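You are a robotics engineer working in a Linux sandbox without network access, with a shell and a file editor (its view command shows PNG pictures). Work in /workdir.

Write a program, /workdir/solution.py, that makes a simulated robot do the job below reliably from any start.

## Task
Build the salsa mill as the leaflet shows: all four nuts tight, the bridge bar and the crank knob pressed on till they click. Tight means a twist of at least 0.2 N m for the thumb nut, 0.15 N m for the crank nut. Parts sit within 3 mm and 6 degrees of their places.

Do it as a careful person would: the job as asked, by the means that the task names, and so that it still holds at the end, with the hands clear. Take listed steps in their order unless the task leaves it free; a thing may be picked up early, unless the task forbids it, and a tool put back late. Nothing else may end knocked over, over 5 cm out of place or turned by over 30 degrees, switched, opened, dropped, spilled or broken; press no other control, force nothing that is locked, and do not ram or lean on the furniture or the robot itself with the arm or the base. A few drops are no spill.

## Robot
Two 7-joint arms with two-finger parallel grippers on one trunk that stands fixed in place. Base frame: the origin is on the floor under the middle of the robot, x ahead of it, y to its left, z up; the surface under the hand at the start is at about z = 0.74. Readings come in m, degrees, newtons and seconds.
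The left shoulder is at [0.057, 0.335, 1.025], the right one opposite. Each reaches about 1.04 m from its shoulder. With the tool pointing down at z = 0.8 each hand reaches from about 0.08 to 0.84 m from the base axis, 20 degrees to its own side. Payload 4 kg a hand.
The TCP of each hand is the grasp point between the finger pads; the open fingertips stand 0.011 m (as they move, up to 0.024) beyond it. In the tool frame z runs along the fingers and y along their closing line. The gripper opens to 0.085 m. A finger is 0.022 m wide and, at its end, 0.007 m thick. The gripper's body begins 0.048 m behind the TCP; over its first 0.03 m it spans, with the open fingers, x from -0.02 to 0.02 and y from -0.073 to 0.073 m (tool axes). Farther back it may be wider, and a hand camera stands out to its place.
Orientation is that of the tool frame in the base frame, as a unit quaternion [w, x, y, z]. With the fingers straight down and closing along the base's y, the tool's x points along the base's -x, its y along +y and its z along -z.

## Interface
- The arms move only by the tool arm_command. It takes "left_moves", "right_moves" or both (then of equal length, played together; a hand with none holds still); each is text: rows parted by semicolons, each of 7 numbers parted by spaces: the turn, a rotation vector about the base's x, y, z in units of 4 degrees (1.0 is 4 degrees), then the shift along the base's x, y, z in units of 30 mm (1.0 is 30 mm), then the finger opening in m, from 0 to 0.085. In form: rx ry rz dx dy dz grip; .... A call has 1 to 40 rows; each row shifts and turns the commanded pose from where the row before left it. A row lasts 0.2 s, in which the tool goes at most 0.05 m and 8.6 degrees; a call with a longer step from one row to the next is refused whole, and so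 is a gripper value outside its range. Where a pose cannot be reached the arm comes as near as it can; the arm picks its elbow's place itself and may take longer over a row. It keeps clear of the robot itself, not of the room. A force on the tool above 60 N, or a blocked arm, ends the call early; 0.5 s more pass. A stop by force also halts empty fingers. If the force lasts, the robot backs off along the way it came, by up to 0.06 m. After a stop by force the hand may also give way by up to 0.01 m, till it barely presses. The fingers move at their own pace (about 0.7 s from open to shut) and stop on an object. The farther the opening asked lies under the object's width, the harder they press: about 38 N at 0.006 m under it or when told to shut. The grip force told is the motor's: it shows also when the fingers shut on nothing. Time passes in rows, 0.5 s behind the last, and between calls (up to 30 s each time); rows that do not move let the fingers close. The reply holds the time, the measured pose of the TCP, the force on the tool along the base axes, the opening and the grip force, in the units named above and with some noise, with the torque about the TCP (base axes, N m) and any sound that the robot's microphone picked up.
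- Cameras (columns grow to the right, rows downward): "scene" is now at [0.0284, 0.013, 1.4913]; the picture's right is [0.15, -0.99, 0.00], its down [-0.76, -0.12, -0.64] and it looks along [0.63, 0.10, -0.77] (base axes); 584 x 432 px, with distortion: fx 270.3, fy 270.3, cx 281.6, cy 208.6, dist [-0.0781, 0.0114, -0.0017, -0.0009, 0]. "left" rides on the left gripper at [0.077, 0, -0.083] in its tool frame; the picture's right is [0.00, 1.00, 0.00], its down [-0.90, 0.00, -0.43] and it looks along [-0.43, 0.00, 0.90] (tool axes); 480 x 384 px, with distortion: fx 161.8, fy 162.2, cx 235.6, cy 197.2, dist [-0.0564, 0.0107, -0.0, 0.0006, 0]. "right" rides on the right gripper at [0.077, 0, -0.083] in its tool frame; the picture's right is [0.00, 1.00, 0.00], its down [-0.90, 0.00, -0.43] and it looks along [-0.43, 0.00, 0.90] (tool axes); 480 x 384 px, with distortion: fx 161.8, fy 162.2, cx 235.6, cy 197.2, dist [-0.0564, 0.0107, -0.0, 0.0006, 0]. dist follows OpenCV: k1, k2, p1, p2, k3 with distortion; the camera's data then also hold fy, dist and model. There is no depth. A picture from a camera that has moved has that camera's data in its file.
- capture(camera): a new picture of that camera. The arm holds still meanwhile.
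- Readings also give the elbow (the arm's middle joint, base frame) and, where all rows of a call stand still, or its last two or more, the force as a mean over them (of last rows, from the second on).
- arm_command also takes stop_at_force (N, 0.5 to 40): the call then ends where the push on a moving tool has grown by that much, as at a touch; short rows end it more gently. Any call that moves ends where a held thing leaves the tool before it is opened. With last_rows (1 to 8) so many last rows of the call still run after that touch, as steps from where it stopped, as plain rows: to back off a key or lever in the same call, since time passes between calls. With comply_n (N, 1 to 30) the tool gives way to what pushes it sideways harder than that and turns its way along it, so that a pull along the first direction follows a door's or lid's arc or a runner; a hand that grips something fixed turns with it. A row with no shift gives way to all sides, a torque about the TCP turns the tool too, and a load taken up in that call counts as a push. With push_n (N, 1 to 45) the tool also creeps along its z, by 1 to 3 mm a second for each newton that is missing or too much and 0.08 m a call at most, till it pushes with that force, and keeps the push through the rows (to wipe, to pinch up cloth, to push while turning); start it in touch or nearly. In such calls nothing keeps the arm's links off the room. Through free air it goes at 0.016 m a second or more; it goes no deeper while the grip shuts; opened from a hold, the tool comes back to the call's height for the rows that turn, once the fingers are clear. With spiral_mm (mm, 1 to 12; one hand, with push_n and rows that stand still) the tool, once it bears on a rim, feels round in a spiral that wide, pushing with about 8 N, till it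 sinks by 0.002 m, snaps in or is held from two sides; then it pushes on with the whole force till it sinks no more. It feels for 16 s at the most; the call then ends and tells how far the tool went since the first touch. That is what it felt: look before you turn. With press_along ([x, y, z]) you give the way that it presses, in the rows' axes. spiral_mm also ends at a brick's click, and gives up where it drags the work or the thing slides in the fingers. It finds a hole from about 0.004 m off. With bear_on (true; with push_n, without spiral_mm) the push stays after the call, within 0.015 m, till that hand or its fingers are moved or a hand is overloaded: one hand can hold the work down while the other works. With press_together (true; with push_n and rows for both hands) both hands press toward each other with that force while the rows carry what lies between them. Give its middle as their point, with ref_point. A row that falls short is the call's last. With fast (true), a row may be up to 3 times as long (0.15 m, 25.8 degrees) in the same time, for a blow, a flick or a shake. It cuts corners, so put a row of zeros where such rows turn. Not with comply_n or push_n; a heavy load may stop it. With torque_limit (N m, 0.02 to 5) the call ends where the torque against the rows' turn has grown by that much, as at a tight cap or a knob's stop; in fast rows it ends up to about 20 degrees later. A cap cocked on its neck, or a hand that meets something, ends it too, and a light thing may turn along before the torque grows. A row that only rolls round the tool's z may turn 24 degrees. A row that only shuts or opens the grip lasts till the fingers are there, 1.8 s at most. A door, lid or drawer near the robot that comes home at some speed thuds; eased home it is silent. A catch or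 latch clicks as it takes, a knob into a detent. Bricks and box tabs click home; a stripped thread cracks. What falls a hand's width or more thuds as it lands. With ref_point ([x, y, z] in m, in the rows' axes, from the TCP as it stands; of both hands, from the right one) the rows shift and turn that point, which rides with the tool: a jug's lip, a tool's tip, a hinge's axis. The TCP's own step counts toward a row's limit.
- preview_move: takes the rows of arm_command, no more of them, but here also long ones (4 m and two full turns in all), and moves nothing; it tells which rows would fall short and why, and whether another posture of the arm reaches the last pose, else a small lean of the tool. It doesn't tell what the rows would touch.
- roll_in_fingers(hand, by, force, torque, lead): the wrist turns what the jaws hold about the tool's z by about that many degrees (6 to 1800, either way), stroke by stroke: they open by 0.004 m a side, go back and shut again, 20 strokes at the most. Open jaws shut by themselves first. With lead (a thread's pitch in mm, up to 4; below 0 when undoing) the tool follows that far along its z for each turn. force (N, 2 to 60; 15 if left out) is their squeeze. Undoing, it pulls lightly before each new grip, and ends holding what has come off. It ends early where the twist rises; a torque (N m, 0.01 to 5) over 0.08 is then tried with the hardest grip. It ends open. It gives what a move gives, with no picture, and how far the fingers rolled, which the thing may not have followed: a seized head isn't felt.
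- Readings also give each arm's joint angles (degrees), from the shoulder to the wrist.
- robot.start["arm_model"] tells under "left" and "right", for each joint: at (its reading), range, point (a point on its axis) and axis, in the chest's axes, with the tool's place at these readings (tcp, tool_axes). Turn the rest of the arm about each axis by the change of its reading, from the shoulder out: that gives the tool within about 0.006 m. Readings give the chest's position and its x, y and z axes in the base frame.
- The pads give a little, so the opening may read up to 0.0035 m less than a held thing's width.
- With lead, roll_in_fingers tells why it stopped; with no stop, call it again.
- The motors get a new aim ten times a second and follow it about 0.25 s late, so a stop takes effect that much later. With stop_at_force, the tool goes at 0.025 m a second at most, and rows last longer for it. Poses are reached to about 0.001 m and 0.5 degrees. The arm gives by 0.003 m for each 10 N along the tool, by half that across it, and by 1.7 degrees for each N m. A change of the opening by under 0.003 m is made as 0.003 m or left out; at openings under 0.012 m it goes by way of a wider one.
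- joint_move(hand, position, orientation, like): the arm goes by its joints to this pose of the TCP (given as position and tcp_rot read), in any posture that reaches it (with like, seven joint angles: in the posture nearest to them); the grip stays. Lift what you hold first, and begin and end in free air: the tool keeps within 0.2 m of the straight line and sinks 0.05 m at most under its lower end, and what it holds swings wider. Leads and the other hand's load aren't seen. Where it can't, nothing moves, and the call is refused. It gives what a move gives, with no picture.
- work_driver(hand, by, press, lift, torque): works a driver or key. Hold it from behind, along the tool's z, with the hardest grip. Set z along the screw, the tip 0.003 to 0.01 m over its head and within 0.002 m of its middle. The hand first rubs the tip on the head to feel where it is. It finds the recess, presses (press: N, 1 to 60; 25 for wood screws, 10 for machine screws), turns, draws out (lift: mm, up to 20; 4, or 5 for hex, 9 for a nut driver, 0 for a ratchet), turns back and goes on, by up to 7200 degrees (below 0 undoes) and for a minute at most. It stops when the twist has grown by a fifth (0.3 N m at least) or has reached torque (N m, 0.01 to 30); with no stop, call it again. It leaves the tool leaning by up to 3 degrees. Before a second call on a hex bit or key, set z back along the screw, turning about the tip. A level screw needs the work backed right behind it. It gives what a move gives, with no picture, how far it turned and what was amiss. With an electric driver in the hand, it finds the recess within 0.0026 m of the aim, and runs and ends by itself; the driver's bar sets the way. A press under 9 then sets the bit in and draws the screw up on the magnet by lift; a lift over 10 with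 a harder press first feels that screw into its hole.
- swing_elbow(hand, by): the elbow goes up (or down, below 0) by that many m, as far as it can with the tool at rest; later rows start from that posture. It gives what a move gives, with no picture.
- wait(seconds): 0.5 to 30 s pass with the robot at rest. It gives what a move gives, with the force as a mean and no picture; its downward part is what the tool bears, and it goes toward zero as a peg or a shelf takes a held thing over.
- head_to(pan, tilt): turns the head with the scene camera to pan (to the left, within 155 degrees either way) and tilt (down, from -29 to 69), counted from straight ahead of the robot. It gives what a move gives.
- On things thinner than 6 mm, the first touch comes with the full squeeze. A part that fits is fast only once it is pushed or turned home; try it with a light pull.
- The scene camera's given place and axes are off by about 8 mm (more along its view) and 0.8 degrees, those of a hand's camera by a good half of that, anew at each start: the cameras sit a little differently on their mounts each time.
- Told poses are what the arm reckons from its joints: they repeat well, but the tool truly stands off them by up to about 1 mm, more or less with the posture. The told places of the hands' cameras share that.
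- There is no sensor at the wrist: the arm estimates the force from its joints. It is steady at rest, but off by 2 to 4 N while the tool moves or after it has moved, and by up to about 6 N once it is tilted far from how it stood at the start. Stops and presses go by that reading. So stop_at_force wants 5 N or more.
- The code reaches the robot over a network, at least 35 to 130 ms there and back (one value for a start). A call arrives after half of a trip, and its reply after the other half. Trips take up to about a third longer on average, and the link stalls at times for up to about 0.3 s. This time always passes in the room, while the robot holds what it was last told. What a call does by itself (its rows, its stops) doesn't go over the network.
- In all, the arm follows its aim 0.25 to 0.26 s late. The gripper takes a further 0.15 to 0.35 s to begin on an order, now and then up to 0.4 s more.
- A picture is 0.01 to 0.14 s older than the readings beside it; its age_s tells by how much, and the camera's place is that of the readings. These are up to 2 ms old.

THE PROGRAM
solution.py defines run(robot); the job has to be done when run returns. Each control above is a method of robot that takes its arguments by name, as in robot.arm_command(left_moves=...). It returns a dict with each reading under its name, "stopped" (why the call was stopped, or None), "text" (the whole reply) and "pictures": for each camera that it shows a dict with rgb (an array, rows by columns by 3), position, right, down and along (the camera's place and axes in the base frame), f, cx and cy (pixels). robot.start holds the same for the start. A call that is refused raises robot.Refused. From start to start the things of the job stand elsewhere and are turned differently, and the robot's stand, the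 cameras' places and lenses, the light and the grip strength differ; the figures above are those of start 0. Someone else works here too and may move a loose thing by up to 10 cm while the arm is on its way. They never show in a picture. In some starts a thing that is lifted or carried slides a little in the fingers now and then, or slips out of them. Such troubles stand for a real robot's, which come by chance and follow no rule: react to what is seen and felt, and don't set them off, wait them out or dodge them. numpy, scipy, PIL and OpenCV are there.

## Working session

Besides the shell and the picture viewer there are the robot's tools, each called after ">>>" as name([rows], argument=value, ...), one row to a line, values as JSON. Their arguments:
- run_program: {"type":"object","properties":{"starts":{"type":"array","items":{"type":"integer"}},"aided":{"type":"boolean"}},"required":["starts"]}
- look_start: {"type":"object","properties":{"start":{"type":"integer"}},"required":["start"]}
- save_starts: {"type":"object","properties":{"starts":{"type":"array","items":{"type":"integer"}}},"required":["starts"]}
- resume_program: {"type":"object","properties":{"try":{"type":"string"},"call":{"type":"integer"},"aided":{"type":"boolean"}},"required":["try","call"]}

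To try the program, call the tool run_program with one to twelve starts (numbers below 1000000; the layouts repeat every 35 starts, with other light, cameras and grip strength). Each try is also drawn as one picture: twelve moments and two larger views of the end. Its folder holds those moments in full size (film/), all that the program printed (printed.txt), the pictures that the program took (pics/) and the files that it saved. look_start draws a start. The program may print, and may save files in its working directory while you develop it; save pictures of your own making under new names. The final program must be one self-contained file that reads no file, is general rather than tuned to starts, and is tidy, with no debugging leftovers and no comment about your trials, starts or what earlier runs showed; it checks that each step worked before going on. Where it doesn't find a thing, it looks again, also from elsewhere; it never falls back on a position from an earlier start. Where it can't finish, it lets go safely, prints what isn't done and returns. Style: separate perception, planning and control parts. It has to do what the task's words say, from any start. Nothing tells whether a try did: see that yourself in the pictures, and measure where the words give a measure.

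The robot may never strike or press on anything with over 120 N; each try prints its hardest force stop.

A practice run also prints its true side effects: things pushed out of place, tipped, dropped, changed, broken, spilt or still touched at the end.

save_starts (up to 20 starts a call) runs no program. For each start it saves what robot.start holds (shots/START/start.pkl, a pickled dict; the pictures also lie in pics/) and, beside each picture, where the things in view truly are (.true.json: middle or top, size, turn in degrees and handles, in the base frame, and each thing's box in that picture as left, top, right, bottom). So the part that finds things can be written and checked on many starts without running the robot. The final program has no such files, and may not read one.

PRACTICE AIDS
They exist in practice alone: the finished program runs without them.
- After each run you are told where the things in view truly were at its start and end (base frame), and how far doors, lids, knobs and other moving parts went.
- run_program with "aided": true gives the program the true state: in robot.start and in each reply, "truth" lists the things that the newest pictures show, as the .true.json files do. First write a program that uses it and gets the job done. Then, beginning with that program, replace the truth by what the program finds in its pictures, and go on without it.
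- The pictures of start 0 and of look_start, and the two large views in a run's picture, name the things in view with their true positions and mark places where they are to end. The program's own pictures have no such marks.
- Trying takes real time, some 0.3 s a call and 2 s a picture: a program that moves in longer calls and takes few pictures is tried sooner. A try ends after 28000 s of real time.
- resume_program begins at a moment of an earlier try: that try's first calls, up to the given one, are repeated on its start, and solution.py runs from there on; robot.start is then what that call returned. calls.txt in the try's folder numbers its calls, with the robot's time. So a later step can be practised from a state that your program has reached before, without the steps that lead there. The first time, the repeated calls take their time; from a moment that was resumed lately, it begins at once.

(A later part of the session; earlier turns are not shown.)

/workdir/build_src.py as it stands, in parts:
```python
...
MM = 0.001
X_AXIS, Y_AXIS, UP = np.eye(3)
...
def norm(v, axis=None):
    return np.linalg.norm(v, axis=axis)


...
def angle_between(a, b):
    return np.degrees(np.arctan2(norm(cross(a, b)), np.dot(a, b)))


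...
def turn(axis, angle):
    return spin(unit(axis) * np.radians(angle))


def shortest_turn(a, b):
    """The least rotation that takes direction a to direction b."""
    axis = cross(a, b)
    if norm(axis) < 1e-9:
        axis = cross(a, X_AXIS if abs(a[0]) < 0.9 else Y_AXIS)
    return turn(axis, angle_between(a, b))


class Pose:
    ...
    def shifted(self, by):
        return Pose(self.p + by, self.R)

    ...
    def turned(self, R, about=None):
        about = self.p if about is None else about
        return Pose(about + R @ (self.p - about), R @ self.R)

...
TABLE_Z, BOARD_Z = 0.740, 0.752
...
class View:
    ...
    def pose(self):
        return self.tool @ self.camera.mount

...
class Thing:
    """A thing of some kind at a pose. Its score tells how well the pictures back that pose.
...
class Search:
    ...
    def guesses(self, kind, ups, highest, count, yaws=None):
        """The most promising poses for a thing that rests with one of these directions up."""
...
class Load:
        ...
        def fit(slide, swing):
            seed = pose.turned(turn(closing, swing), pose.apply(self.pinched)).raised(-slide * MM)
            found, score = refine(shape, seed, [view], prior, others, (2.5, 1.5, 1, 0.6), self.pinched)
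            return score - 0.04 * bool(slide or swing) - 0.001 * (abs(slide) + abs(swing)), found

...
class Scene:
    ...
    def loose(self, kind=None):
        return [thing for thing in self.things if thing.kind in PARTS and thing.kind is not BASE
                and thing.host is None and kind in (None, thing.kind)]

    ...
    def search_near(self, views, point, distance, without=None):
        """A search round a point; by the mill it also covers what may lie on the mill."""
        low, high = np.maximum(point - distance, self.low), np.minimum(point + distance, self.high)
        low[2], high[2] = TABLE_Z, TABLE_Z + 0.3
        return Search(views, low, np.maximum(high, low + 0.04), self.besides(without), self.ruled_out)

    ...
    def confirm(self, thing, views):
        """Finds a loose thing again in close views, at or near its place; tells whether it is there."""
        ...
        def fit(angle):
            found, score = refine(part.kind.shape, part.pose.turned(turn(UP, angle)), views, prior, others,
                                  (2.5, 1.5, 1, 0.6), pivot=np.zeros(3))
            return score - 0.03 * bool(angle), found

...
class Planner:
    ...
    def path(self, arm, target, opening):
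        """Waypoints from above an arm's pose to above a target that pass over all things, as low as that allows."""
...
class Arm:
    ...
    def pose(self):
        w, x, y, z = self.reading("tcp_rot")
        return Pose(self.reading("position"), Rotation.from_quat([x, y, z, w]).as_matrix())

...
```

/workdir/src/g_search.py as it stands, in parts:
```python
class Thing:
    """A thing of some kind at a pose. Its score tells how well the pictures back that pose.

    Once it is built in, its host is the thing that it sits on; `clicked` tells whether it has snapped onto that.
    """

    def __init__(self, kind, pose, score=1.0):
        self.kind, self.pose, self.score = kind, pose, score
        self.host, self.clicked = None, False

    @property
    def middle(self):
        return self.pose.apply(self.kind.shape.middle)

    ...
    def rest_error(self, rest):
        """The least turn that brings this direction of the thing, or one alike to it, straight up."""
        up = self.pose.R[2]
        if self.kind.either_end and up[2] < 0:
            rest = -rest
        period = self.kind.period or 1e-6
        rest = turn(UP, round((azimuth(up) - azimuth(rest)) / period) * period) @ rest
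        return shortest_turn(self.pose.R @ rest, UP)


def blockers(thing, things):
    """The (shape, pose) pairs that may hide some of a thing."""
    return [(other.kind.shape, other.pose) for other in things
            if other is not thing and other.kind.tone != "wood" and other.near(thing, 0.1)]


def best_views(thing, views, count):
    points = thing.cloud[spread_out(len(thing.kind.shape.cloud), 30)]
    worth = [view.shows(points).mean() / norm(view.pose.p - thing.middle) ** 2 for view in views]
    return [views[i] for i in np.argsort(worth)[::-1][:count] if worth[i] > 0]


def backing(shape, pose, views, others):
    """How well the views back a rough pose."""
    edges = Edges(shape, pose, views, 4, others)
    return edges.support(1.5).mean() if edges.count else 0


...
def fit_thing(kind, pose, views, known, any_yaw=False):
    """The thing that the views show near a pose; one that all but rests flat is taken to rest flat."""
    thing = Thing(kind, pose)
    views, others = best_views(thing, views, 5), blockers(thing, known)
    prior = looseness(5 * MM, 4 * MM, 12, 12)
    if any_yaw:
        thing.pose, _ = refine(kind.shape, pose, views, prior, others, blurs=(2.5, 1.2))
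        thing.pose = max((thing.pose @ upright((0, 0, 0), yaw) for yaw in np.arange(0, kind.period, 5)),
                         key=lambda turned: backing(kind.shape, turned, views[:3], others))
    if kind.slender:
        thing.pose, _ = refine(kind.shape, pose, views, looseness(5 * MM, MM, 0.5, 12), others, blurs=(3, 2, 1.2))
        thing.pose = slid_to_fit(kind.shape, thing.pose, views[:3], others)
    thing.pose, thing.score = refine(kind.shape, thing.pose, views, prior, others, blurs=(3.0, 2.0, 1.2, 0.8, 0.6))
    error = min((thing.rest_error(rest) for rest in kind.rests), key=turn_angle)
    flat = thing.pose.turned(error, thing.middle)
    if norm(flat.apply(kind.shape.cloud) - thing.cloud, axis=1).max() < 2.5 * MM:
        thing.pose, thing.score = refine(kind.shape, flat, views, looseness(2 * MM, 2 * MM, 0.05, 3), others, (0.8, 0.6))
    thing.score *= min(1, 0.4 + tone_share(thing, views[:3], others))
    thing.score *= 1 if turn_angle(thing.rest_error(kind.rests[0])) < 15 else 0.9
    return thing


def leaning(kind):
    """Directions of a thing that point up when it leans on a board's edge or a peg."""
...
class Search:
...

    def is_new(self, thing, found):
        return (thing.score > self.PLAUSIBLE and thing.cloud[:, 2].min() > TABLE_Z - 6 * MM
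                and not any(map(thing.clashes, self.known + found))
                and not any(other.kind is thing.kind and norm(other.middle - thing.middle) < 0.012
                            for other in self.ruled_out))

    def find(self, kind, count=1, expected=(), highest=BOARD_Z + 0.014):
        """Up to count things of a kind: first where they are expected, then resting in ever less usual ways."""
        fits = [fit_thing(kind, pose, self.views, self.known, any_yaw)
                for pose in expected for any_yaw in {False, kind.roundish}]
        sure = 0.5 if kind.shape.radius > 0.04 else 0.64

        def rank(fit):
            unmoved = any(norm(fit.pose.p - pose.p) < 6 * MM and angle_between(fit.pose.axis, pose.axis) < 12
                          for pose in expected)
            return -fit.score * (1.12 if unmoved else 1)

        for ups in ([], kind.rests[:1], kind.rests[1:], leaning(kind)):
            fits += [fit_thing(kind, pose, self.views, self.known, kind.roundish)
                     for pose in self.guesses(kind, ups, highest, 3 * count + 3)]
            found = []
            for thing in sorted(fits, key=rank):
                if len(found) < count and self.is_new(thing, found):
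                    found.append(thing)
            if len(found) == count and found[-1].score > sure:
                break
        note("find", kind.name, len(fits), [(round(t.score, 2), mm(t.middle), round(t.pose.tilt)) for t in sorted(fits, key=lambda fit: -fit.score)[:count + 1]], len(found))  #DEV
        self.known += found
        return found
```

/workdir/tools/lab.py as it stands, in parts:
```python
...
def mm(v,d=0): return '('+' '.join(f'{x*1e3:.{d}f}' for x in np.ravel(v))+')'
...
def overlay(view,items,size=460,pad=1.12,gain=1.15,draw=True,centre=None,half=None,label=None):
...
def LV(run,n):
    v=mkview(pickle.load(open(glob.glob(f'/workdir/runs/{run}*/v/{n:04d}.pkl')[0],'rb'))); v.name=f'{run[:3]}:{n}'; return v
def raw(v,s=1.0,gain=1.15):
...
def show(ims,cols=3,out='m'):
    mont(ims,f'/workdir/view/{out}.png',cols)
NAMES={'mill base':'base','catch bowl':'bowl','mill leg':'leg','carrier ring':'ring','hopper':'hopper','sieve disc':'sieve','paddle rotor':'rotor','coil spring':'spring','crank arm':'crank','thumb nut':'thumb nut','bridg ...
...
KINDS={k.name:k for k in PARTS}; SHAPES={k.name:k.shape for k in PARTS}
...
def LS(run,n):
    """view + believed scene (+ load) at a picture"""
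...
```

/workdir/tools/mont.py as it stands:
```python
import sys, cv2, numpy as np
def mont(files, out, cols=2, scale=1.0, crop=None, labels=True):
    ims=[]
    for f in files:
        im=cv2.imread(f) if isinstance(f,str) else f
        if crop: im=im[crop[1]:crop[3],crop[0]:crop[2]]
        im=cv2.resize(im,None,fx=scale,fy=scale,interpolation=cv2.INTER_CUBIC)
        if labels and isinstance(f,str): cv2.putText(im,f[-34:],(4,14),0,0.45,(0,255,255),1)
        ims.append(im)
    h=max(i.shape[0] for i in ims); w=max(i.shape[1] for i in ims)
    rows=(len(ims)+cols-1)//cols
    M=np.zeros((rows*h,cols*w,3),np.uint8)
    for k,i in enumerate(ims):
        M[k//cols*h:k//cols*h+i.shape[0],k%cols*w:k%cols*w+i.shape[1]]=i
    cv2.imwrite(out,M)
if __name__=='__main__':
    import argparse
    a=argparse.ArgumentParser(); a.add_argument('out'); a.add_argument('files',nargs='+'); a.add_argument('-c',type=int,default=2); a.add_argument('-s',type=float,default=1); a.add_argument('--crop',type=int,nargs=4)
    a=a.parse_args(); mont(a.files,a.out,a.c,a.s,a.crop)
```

```bash
cd /workdir; cat src/f_layers.py; tail -1 /tmp/pt0.txt | cut -c1-400
```

```text
# ======================================================================================
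# Perception: finding things
# ======================================================================================

def tone_belief(tones, name, backdrop):
    """How surely tones are of this name rather than of their backdrop: 0 to 1."""
    own, other = (np.exp(-0.5 * (((tones - TONES[key][0]) / TONES[key][1]) ** 2).sum(-1)) for key in (name, backdrop))
    return own / (own + other + 0.02)


@functools.cache
def top_view(kind, up):
    """What shows from above of a thing that rests with this direction up, counted from the level it rests on.

    Returns its pose, points on its level edges with their directions, and points on its faces, innermost first.
    """
    R = shortest_turn(np.array(up), UP)
    shape = kind.shape
    pose = Pose([*-(R @ shape.middle)[:2], -(shape.cloud @ R[2]).min()], R)
    eye = pose.local(UP * 3 + X_AXIS * MM)
    points, tangents, _, outline = shape.edges(eye)
    points, tangents = pose.apply(points), tangents @ R.T
    faces = np.vstack([body.surface(shape.step) for body in shape.bodies])
    faces = pose.apply(faces[shape.first_hit(eye, faces - eye) > 1 - 0.3 * MM / 3])
    faces = faces[faces[:, 2] < 0.11]
    depth = cKDTree(points[:, :2]).query(faces[:, :2])[0]
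    order = np.argsort(-np.minimum(depth, 12 * MM) + 0.01 * faces[:, 2])[:max(len(faces) // 2, 1)]
    level = np.flatnonzero((np.abs(tangents[:, 2]) < 0.7) & (points[:, 2] < 0.11))
    level = level[spread_out(len(level), 96)]
    return pose, points[level], np.arctan2(tangents[level, 1], tangents[level, 0]), faces[order[spread_out(len(order), 16)]]


def spread_out(total, count):
    """Indices of which every leading run is spread evenly over the total."""
    return (np.arange(count) * 0.618034 % 1 * total).astype(int)


class Layers:
    """Views projected onto level planes and merged, so that whatever lies in a plane shows sharply in it.

    Each cell holds a tone and the doubled direction of the edge through it, both as small integers.
    """

    CELL = np.array([2, 2, 4]) * MM
    COARSE = 4
    TONE_SCALE, EDGE_SCALE = 60, 120

    def __init__(self, views, low, high):
        self.low = np.array(low, float)
        self.size = np.ceil((np.array(high) - self.low) / self.CELL / [self.COARSE, self.COARSE, 1]).astype(int)
        self.size *= [self.COARSE, self.COARSE, 1]
        self.strides = np.array([self.size[1], 1, self.size[0] * self.size[1]])
        self.ticks = [self.low[i] + np.arange(self.size[i]) * self.CELL[i] for i in (0, 1)]
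        sources = [(view, view.tones(cv2.GaussianBlur(view.rgb.astype(np.float32), (0, 0), 0.6))) for view in views]
        self.cells = np.concatenate([self.merge(sources, self.low[2] + level * self.CELL[2]).reshape(-1, 5)
                                     for level in range(self.size[2])])
        wooden = tone_belief(self.level(BOARD_Z)[..., :3] / self.TONE_SCALE, "wood", "table") > 0.5
        self.wood = (cv2.blur(wooden.astype(np.float32), (25, 25)) > 0.4).astype(np.uint8)
        self.believed = None, None

    def merge(self, sources, z):
        coarse = self.COARSE
        ticks = [fine.reshape(-1, coarse).mean(1) for fine in self.ticks]
        grid = np.stack(np.meshgrid(*ticks, [z], indexing="ij"), axis=-1)[:, :, 0]
        total, weights = np.zeros((*self.size[:2], 5), np.float32), np.full((*self.size[:2], 1), 1e-3, np.float32)
        for view, tones in sources:
            eye = view.pose.p
            rows, columns = (np.flatnonzero(np.abs(ticks[i] - eye[i]) < 1.3 * (eye[2] - z)) for i in (0, 1))
            if len(rows) < 3 or len(columns) < 3:
                continue
            points = grid[rows[0]:rows[-1] + 1, columns[0]:columns[-1] + 1]
            shown = view.shows(points.reshape(-1, 3)).reshape(points.shape[:2]).astype(np.uint8)
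            weight = cv2.erode(shown, np.ones((3, 3))) * (0.3 / norm(points - eye, axis=2)) ** 5
            maps = np.dstack([view.project(points).reshape(*points.shape[:2], 2), weight]).astype(np.float32)
            maps = cv2.resize(maps, None, fx=coarse, fy=coarse)
            flat = cv2.remap(tones, np.ascontiguousarray(maps[..., :2]), None, cv2.INTER_LINEAR)
            by_x, by_y = cv2.Sobel(flat, -1, 0, 1, scale=1 / 8), cv2.Sobel(flat, -1, 1, 0, scale=1 / 8)
            xx, yy, xy = (cv2.transform(a * b, np.array([[1, 0.5, 0.5]])) for a, b in ((by_x, by_x), (by_y, by_y),
                                                                                      (by_x, by_y)))
            power = xx + yy + 0.07 ** 2
            window = np.s_[rows[0] * coarse:(rows[-1] + 1) * coarse, columns[0] * coarse:(columns[-1] + 1) * coarse]
            total[window] += np.dstack([flat, (xx - yy) / power, 2 * xy / power]) * maps[..., 2:]
            weights[window] += maps[..., 2:]
        return np.clip(total / weights * np.float32([self.TONE_SCALE] * 3 + [self.EDGE_SCALE] * 2), -127, 127).astype(np.int8)

    def index(self, offsets):
        return np.round(offsets / self.CELL).astype(int) @ self.strides

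    def position(self, index):
        level, rest = np.divmod(index, self.strides[2])
        return self.low + np.stack([*np.divmod(rest, self.strides[0]), level], axis=-1) * self.CELL

    def level(self, z):
        first = self.index(UP * (z - self.low[2]))
        return self.cells[first:first + self.strides[2]].reshape(*self.size[:2], 5)

    def belief(self, tone):
        """Per cell, how surely it has this tone: 0 to 255."""
        if tone != self.believed[0]:
            steps = (np.arange(64, dtype=np.uint8) * 4 + 2).view(np.int8) / self.TONE_SCALE
            tones = np.stack(np.meshgrid(steps, steps, steps, indexing="ij"), axis=-1)
            table = np.uint8([tone_belief(tones, tone, backdrop) * 255 for backdrop in ("table", "wood")])
            on_wood = np.tile(self.wood.ravel(), self.size[2])
            self.believed = tone, table[(on_wood, *(self.cells[:, :3].view(np.uint8).T >> 2))]
        return self.believed[1]

    def table_bounds(self):
        """The table's front edge and its right and left ends, from the long straight edges at its level."""
        running = self.level(TABLE_Z)[..., 3] / self.EDGE_SCALE
        x, y = self.ticks
        rows = np.percentile(ndimage.maximum_filter1d(running, 7, axis=0)[:, np.abs(y) < 0.45], 25, axis=1)
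        front = x[np.argmax(rows * (x < 0.55))] if rows[x < 0.55].max() > 0.3 else x[0]
        columns = np.percentile(ndimage.maximum_filter1d(-running, 7, axis=1)[(x > front) & (x < 0.9)], 25, axis=0)
        ends = np.r_[y[0], y[(columns > 0.4) & (np.abs(y) > 0.4)], y[-1]]
        return front, ends[ends < 0].max(), ends[ends > 0].min()

    def matches(self, kind, up, yaws, highest, free):
        """Scores and poses for a thing that rests with this direction up, no higher than given, at free cells."""
        pose, points, directions, faces = top_view(kind, tuple(up))
        belief = self.belief(kind.tone)
        first = self.index(faces[0] * UP)
        levels = int((highest - self.low[2]) / self.CELL[2]) + 1
        window = np.s_[first:first + levels * self.strides[2]]
        anchors = first + np.flatnonzero((belief[window] > 100) & free[window])
        if not len(anchors):
            return []
        found, wanted = [], max(30, 900 // len(yaws))
        for yaw in yaws:
            R = turn(UP, yaw)
            to_anchor = np.round(R @ faces[0] / self.CELL) * self.CELL
            feet = anchors - self.index(to_anchor)
            to_faces, to_edges = self.index(faces @ R.T), self.index(points @ R.T)
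            doubled = 2 * (directions + np.radians(yaw))
            tone, edge = np.zeros((2, len(feet)), np.float32)
            for stage in range(4):
                some_faces, some = np.s_[(0, 2, 4, 8)[stage]:2 << stage], np.s_[(0, 8, 24, 48)[stage]:(8, 24, 48, 96)[stage]]
                tone += belief.take(feet[:, None] + to_faces[some_faces], mode="clip").sum(1) / 255
                cells = self.cells.take(feet[:, None] + to_edges[some], axis=0, mode="clip")
                edge -= (cells[..., 3] @ np.cos(doubled[some]) + cells[..., 4] @ np.sin(doubled[some])) / self.EDGE_SCALE
                score = edge / some.stop * (0.3 + 0.7 * tone / some_faces.stop)
                keep = max(len(feet) // 6, 2 * wanted)
                if len(feet) > keep:
                    best = np.argpartition(-score, keep)[:keep]
                    feet, tone, edge, score = feet[best], tone[best], edge[best], score[best]
            places = self.position(feet + self.index(to_anchor)) - to_anchor
            found += [(score[i], tuple(places[i]), yaw) for i in np.argsort(-score)[:wanted]]
        best_by_place = {(*np.floor_divide(place, 0.008), yaw // 30): (score, place, yaw)
                         for score, place, yaw in sorted(found)}
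        return [(score, upright(place, yaw) @ pose)
                for score, place, yaw in sorted(best_by_place.values(), reverse=True)[:150]]
021_start2 410 hopper moved (8 -10 0) -1 ok (3.8 -2.8 -0.3) 7
```

```bash
cd /workdir; export OMP_NUM_THREADS=1; cat > /tmp/lo.py <<'E'
import sys,re,time,collections; sys.path.insert(0,'/workdir/tools')
from lab import *
ims=[]
for name,n,k in (('020_start1',283,'thumb nut'),('020_start1',680,'crank nut'),('020_start3',672,'crank nut'),('021_start13',674,'spring')):
    pics=sorted(int(f[-8:-4]) for f in glob.glob(f'/workdir/runs/{name}/v/*.pkl')); ns=[p for p in pics if p<=n][-2:]; K=KINDS[k]
    V=[LS(name,x)[0] for x in ns]; v,S,L=LS(name,ns[-1])
    c=min(S.loose(K),key=lambda c:norm(c.middle-v.tool.p)); S.confirm(c,V); print('  truth',[(t['centre'],t['tilt']) for t in v.truth if NAMES.get(t['name'])==k], mm(c.middle), round(c.pose.tilt))
    s=S.search_near(V,c.middle,0.11+K.shape.radius,c)
    for ups in (K.rests[:1],K.rests[1:]):
        print('  guesses',[mm(Thing(K,p).middle-c.middle) for p in s.guesses(K,ups,BOARD_Z+0.014,6)])
    ims+=[overlay(x,[(K.shape,c.pose)],380,3) for x in V]
show(ims,4)
E
python3 /tmp/lo.py
```

```text
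find thumb nut 1 [(np.float64(0.0), '(720 326 760)', 0)] 0
  truth [([0.482, 0.571, 0.748], 0), ([0.559, 0.401, 0.76], 0), ([0.721, 0.326, 0.76], 0)] (720 326 760) 0
  guesses []
  guesses []
find crank nut 17 [(np.float64(0.59), '(644 -409 748)', 0), (np.float64(0.41), '(644 -411 746)', 0)] 1
  truth [([0.644, -0.409, 0.748], 0)] (644 -409 748) 0
  guesses ['(19 5 24)', '(15 5 16)', '(7 -3 -0)', '(3 -19 16)']
  guesses ['(79 79 5)', '(77 75 13)', '(79 71 21)', '(79 67 29)', '(3 -1 -0)', '(93 77 5)']
find crank nut 1 [(np.float64(0.66), '(714 -472 747)', 0)] 1
  truth [([0.714, -0.472, 0.748], 0)] (714 -472 747) 0
  guesses ['(17 11 25)', '(13 9 17)', '(9 5 5)', '(55 61 25)', '(75 79 13)', '(77 79 5)']
  guesses ['(-7 25 10)', '(-3 27 18)', '(-5 27 6)', '(3 31 30)', '(-7 117 6)', '(-1 119 6)']
find spring 1 [(0.73, '(449 -259 750)', 0)] 1
  truth [([0.449, -0.259, 0.751], 0)] (449 -259 750) 0
  guesses ['(49 -107 17)', '(51 -103 25)', '(51 -45 17)', '(21 69 25)', '(53 -43 25)', '(1 127 25)']
  guesses ['(51 -61 24)', '(49 -59 20)', '(51 -87 24)', '(17 69 24)', '(51 -59 20)', '(49 -93 20)']
```

View /workdir/view/m.png

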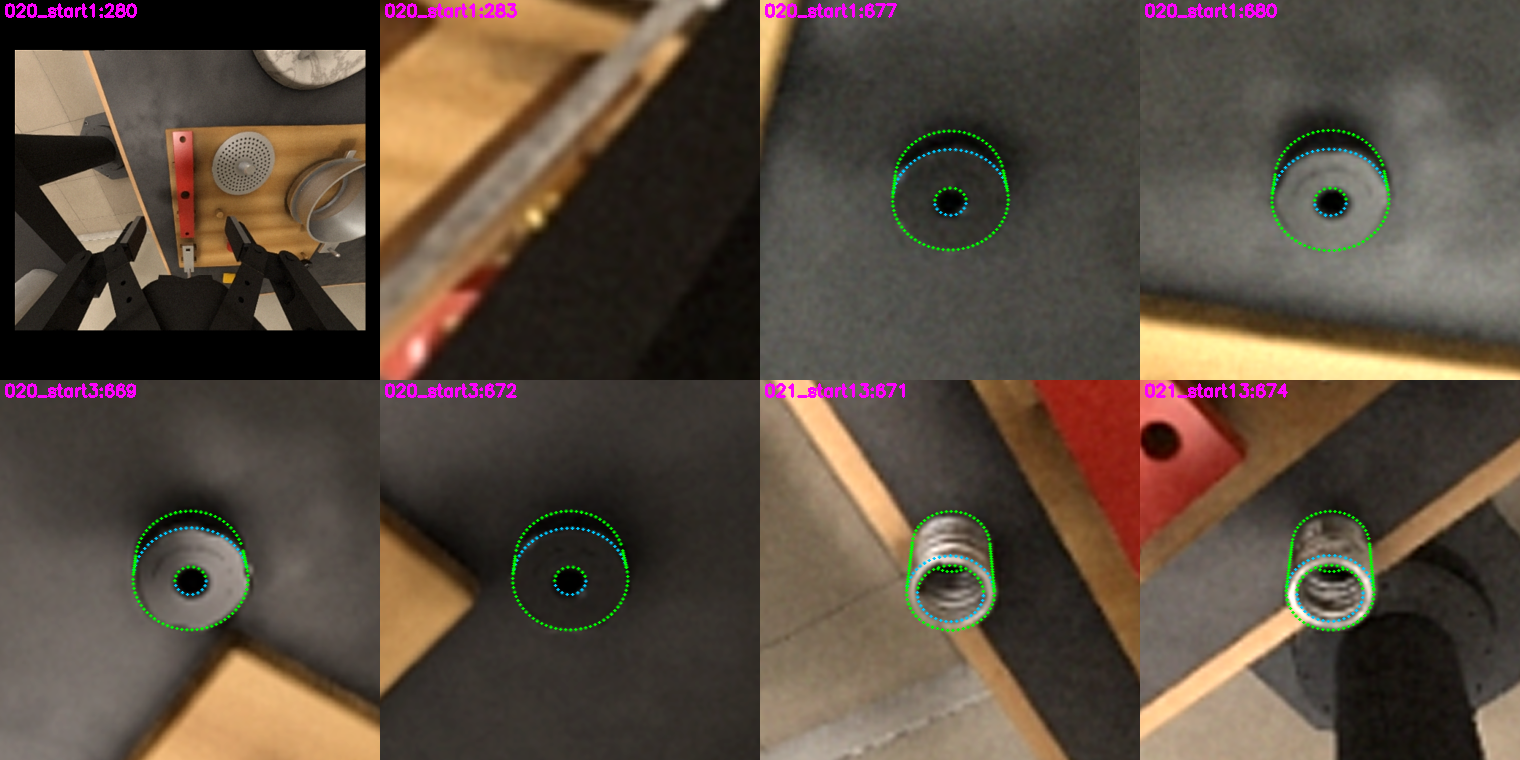

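```bash
cd /workdir; grep -n "ruled_out" src/*.py | cut -c1-170; sed -i "s#glob.glob(f'/workdir/runs/{run}\*/v/{n:04d}.pkl')\[0\]#sorted(glob.glob(f'/workdir/runs/{run}*/v/{n:04d}.pkl'),key=len)[0]#" tools/lab.py; grep -c "key=len" tools/lab.py; cat /tmp/pt0.txt | tail -4 | cut -c1-400; grep -h "find [a-z ]* [0-9]" runs/0{18,19,20,21}_*/trace.txt | sed 's/np.float64//g' | awk '{print}' | python3 -c "
import sys,re,collections
d=collections.defaultdict(list)
for l in sys.stdin:
    m=re.search(r'find ([a-z ]+) (\d+) \[\(\(?([\d.]+)\)?.*\] (\d)',l)
    if m and m[4]!='0': d[m[1]].append(float(m[3]))
import numpy as np
for k,v in d.items(): print(k,len(v),np.percentile(v,[0,5,25,50,90]).round(2))
"
```

```text
src/g_search.py:122:    def __init__(self, views, low, high, known=(), ruled_out=()):
src/g_search.py:124:        self.known, self.ruled_out = list(known), ruled_out
src/g_search.py:164:                            for other in self.ruled_out))
src/h_scene.py:46:        self.things, self.ruled_out = [], []
src/h_scene.py:116:        return Search(views, low, np.maximum(high, low + 0.04), self.besides(without), self.ruled_out)
src/r_job.py:70:            found = Search(views, self.scene.low, self.scene.high, self.scene.things, self.scene.ruled_out).find(kind)
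2
021_start13 674 spring moved (10 1 0) 23 ok (17.1 95.5 25.2) 72
021_start2 410 hopper moved (8 -10 0) -1 ok (3.8 -2.8 -0.3) 7
021_start2 556 bar moved (-6 -29 0) 4 ok (-0.7 -13.7 -0.2) 9
{'bowl': [12, 0], 'leg': [12, 1], 'ring': [12, 0], 'thumb nut': [12, 2], 'hopper': [12, 3], 'sieve': [12, 2], 'rotor': [12, 3], 'spring': [12, 2], 'bar': [12, 1], 'crank': [12, 1], 'crank nut': [12, 2], 'knob': [12, 0]} 144.40476369857788
base 19 [0.6  0.64 0.68 0.7  0.73]
ring 38 [0.54 0.58 0.63 0.67 0.71]
bar 64 [0.59 0.63 0.71 0.76 0.81]
hopper 40 [0.6  0.63 0.66 0.69 0.75]
bowl 39 [0.48 0.54 0.61 0.65 0.72]
sieve 44 [0.53 0.57 0.75 0.78 0.85]
crank 35 [0.64 0.64 0.7  0.73 0.78]
leg 73 [0.48 0.53 0.62 0.67 0.77]
rotor 39 [0.56 0.64 0.68 0.7  0.77]
knob 65 [0.58 0.65 0.7  0.73 0.79]
thumb nut 79 [0.52 0.58 0.64 0.66 0.73]
crank nut 36 [0.46 0.5  0.64 0.68 0.77]
spring 41 [0.58 0.62 0.66 0.69 0.76]grep: runs/018_*/trace.txt: No such file or directory
```

```bash
cd /workdir; export OMP_NUM_THREADS=1; cat > /tmp/e2.py <<'E'
import sys; sys.path.insert(0,'tools'); from ed import sub
sub('g_search.py','''    Once it is built in, its host is the thing that it sits on; `clicked` tells whether it has snapped onto that.
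''','''    Once it is built in, its host is the thing that it sits on; `clicked` tells whether it has snapped onto that.
    `misses` counts how often in a row the fingers have not got hold of it.
''')
sub('g_search.py','''self.host, self.clicked = None, False''','''self.host, self.clicked, self.misses = None, False, 0''')
sub('g_search.py','''        return shortest_turn(self.pose.R @ rest, UP)
''','''        return shortest_turn(self.pose.R @ rest, UP)

    def at_rest(self):
        """The nearest pose in which it would rest flat."""
        return self.pose.turned(min(map(self.rest_error, self.kind.rests), key=turn_angle), self.middle)
''')
sub('g_search.py','''    error = min((thing.rest_error(rest) for rest in kind.rests), key=turn_angle)
    flat = thing.pose.turned(error, thing.middle)
''','''    flat = thing.at_rest()
''')
sub('g_search.py','''        def rank(fit):
            unmoved = any(norm(fit.pose.p - pose.p) < 6 * MM and angle_between(fit.pose.axis, pose.axis) < 12
                          for pose in expected)
            return -fit.score * (1.12 if unmoved else 1)

        for ups in ([], kind.rests[:1], kind.rests[1:], leaning(kind)):
            fits += [fit_thing(kind, pose, self.views, self.known, kind.roundish)
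                     for pose in self.guesses(kind, ups, highest, 3 * count + 3)]
            found = []
            for thing in sorted(fits, key=rank):
                if len(found) < count and self.is_new(thing, found):
                    found.append(thing)
            if len(found) == count and found[-1].score > sure:
                break
''','''        def is_unmoved(fit):
            return any(norm(fit.pose.p - pose.p) < 5 * MM and angle_between(fit.pose.axis, pose.axis) < 6
                       for pose in expected)

        def fits_from(poses):
            return [fit_thing(kind, pose, self.views, self.known, kind.roundish) for pose in poses]

        def best():
            picked = []
            for thing in sorted(fits, key=lambda fit: -fit.score * (1.1 if is_unmoved(fit) else 1)):
                if len(picked) < count and self.is_new(thing, picked):
                    picked.append(thing)
            return picked

        for ups in ([], kind.rests[:1], kind.rests[1:], leaning(kind)):
            fits += fits_from(self.guesses(kind, ups, highest, 3 * count + 3))
            fits += fits_from(thing.at_rest() for thing in best())
            found = best()
            if len(found) == count and found[-1].score > sure and (ups or all(map(is_unmoved, found))):
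                break
''')
E
python3 /tmp/e2.py; sed -i 's/fits += fits_from(thing.at_rest() for thing in best())/fits += fits_from([thing.at_rest() for thing in best()])/' src/g_search.py; (timeout 560 python3 /tmp/pt.py 0 > /tmp/pt0.txt 2>&1 &) ; timeout 560 python3 /tmp/pt.py 1 > /tmp/pt1.txt 2>&1; while pgrep -f pt.py >/dev/null; do sleep 3; done; cat /tmp/pt0.txt /tmp/pt1.txt | cut -c1-330
```

```text
020_start1 680 crank nut moved (-6 4 0) -4 LOST (-6.3 4.3 0.0) 4
020_start1 680 crank nut moved (-12 -6 0) 10 LOST (-11.5 -6.4 0.0) 10
020_start5 168 leg moved (-7 -10 0) 12 ok (122.4 37.8 -9.6) 75
020_start5 699 crank moved (11 -1 0) -2 ok (0.7 -0.5 -3.1) 179
021_start11 108 leg moved (-12 -13 0) -20 ok (128.1 14.2 -15.9) 85
021_start13 674 spring moved (10 1 0) 23 ok (17.1 95.5 25.2) 72
{'bowl': [12, 0], 'leg': [12, 2], 'ring': [12, 0], 'thumb nut': [12, 0], 'hopper': [12, 0], 'sieve': [12, 0], 'rotor': [12, 0], 'spring': [12, 1], 'bar': [12, 0], 'crank': [12, 1], 'crank nut': [12, 2], 'knob': [12, 0]} 244.82660508155823
020_start3 672 crank nut moved (-5 -26 0) -13 LOST (-4.9 -25.6 0.0) 13
{'bowl': [8, 0], 'leg': [8, 0], 'ring': [8, 0], 'thumb nut': [8, 0], 'hopper': [8, 0], 'sieve': [8, 0], 'rotor': [8, 0], 'spring': [8, 0], 'bar': [8, 0], 'crank': [6, 0], 'crank nut': [6, 1], 'knob': [6, 0]} 183.72844862937927
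```

```bash
cd /workdir; export OMP_NUM_THREADS=1; cat > /tmp/e3.py <<'E'
import sys; sys.path.insert(0,'tools'); from ed import sub
sub('g_search.py','''    def is_new(self''','''    def nudged(self, kind, pose):
        """The most promising poses for a thing that has been pushed a little way from this one."""
        thing = Thing(kind, pose)
        views, others = best_views(thing, self.views, 2), blockers(thing, self.known)
        poses = [pose.shifted(np.array([x, y, 0]) * MM) for x, y in itertools.product(range(-28, 29, 4), repeat=2)]
        return heapq.nlargest(4, poses, key=lambda shifted: backing(kind.shape, shifted, views, others))

    def seeds(self, kind, count, expected, highest):
        """Yields lists of poses to try: where things are expected, near there, and resting in ever less usual ways."""
        yield list(expected)
        nudged = [seed for pose in expected for seed in self.nudged(kind, pose)]
        yield nudged + self.guesses(kind, kind.rests[:1], highest, 3 * count + 3)
        for ups in (kind.rests[1:], leaning(kind)):
            yield self.guesses(kind, ups, highest, 3 * count + 3)

    def is_new(self''')
sub('g_search.py','''        """Up to count things of a kind: first where they are expected, then resting in ever less usual ways."""
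        fits = [fit_thing(kind, pose, self.views, self.known, any_yaw)
                for pose in expected for any_yaw in {False, kind.roundish}]
''','''        """Up to count things of a kind; the search ends as soon as it is sure of them."""
        fits = [fit_thing(kind, pose, self.views, self.known) for pose in expected if kind.roundish]
''')
sub('g_search.py','''        for ups in ([], kind.rests[:1], kind.rests[1:], leaning(kind)):
            fits += fits_from(self.guesses(kind, ups, highest, 3 * count + 3))
''','''        for stage, seeds in enumerate(self.seeds(kind, count, expected, highest)):
            fits += fits_from(seeds)
''')
sub('g_search.py','''(ups or all(map(is_unmoved, found)))''','''(stage or all(map(is_unmoved, found)))''')
E
python3 /tmp/e3.py; (timeout 570 python3 /tmp/pt.py 0 > /tmp/pt0.txt 2>&1 &) ; timeout 570 python3 /tmp/pt.py 1 > /tmp/pt1.txt 2>&1; while pgrep -f pt.py >/dev/null; do sleep 3; done; cat /tmp/pt0.txt /tmp/pt1.txt | cut -c1-330
```

```text
020_start5 168 leg moved (-7 -10 0) 12 ok (122.4 37.8 -9.6) 75
020_start5 699 crank moved (11 -1 0) -2 ok (0.7 -0.5 -3.1) 179
021_start11 108 leg moved (6 3 0) 4 ok (0.4 -0.0 3.3) 4
021_start11 108 leg moved (-12 -13 0) -20 ok (0.4 -0.0 3.4) 20
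{'bowl': [12, 0], 'leg': [12, 3], 'ring': [12, 0], 'thumb nut': [12, 0], 'hopper': [12, 0], 'sieve': [12, 0], 'rotor': [12, 0], 'spring': [12, 0], 'bar': [12, 0], 'crank': [12, 1], 'crank nut': [12, 0], 'knob': [12, 0]} 557.058422088623
{'bowl': [8, 0], 'leg': [8, 0], 'ring': [8, 0], 'thumb nut': [8, 0], 'hopper': [8, 0], 'sieve': [8, 0], 'rotor': [8, 0], 'spring': [8, 0], 'bar': [8, 0], 'crank': [6, 0], 'crank nut': [6, 0], 'knob': [6, 0]} 413.3003668785095
```

```bash
cd /workdir; export OMP_NUM_THREADS=1; cat > /tmp/lo.py <<'E'
import sys,re,time,collections; sys.path.insert(0,'/workdir/tools')
from lab import *
ims=[]
for name,n,k,d,a in (('020_start5',168,'leg',(-7,-10,0),12),('020_start5',699,'crank',(11,-1,0),-2)):
    pics=sorted(int(f[-8:-4]) for f in glob.glob(f'/workdir/runs/{name}/v/*.pkl')); ns=[p for p in pics if p<=n][-2:]; K=KINDS[k]
    V=[LS(name,x)[0] for x in ns]; v,S,L=LS(name,ns[-1])
    c=min(S.loose(K),key=lambda c:norm((c.middle-v.tool.p)[:2])); S.confirm(c,V); print('  truth',[(t['centre'],t['tilt']) for t in v.truth if NAMES.get(t['name'])==k], mm(c.middle), round(c.pose.tilt))
    ims+=[overlay(x,[(K.shape,c.pose)],380,1.3) for x in V]
    c.pose=c.pose.turned(turn(UP,a),c.middle).shifted(np.array(d)*MM); S.confirm(c,V)
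    ims+=[overlay(x,[(K.shape,c.pose)],380,1.3) for x in V]
show(ims,4)
E
python3 /tmp/lo.py | sed 's/np.float64//g'
```

```text
find leg 2 [(0.68, '(639 372 801)', 0), (0.68, '(639 372 801)', 0)] 1
  truth [([0.755, 0.405, 0.802], 0), ([0.697, 0.389, 0.802], 0), ([0.639, 0.373, 0.802], 0)] (639 372 801) 0
find leg 12 [(0.69, '(755 404 801)', 0), (0.68, '(639 372 801)', 0)] 1
find crank 2 [(0.64, '(390 -265 782)', 0), (0.64, '(390 -265 782)', 0)] 1
  truth [([0.389, -0.265, 0.78], 0)] (390 -265 782) 0
find crank 13 [(0.67, '(390 -265 780)', 4), (0.64, '(390 -265 780)', 9)] 1
```

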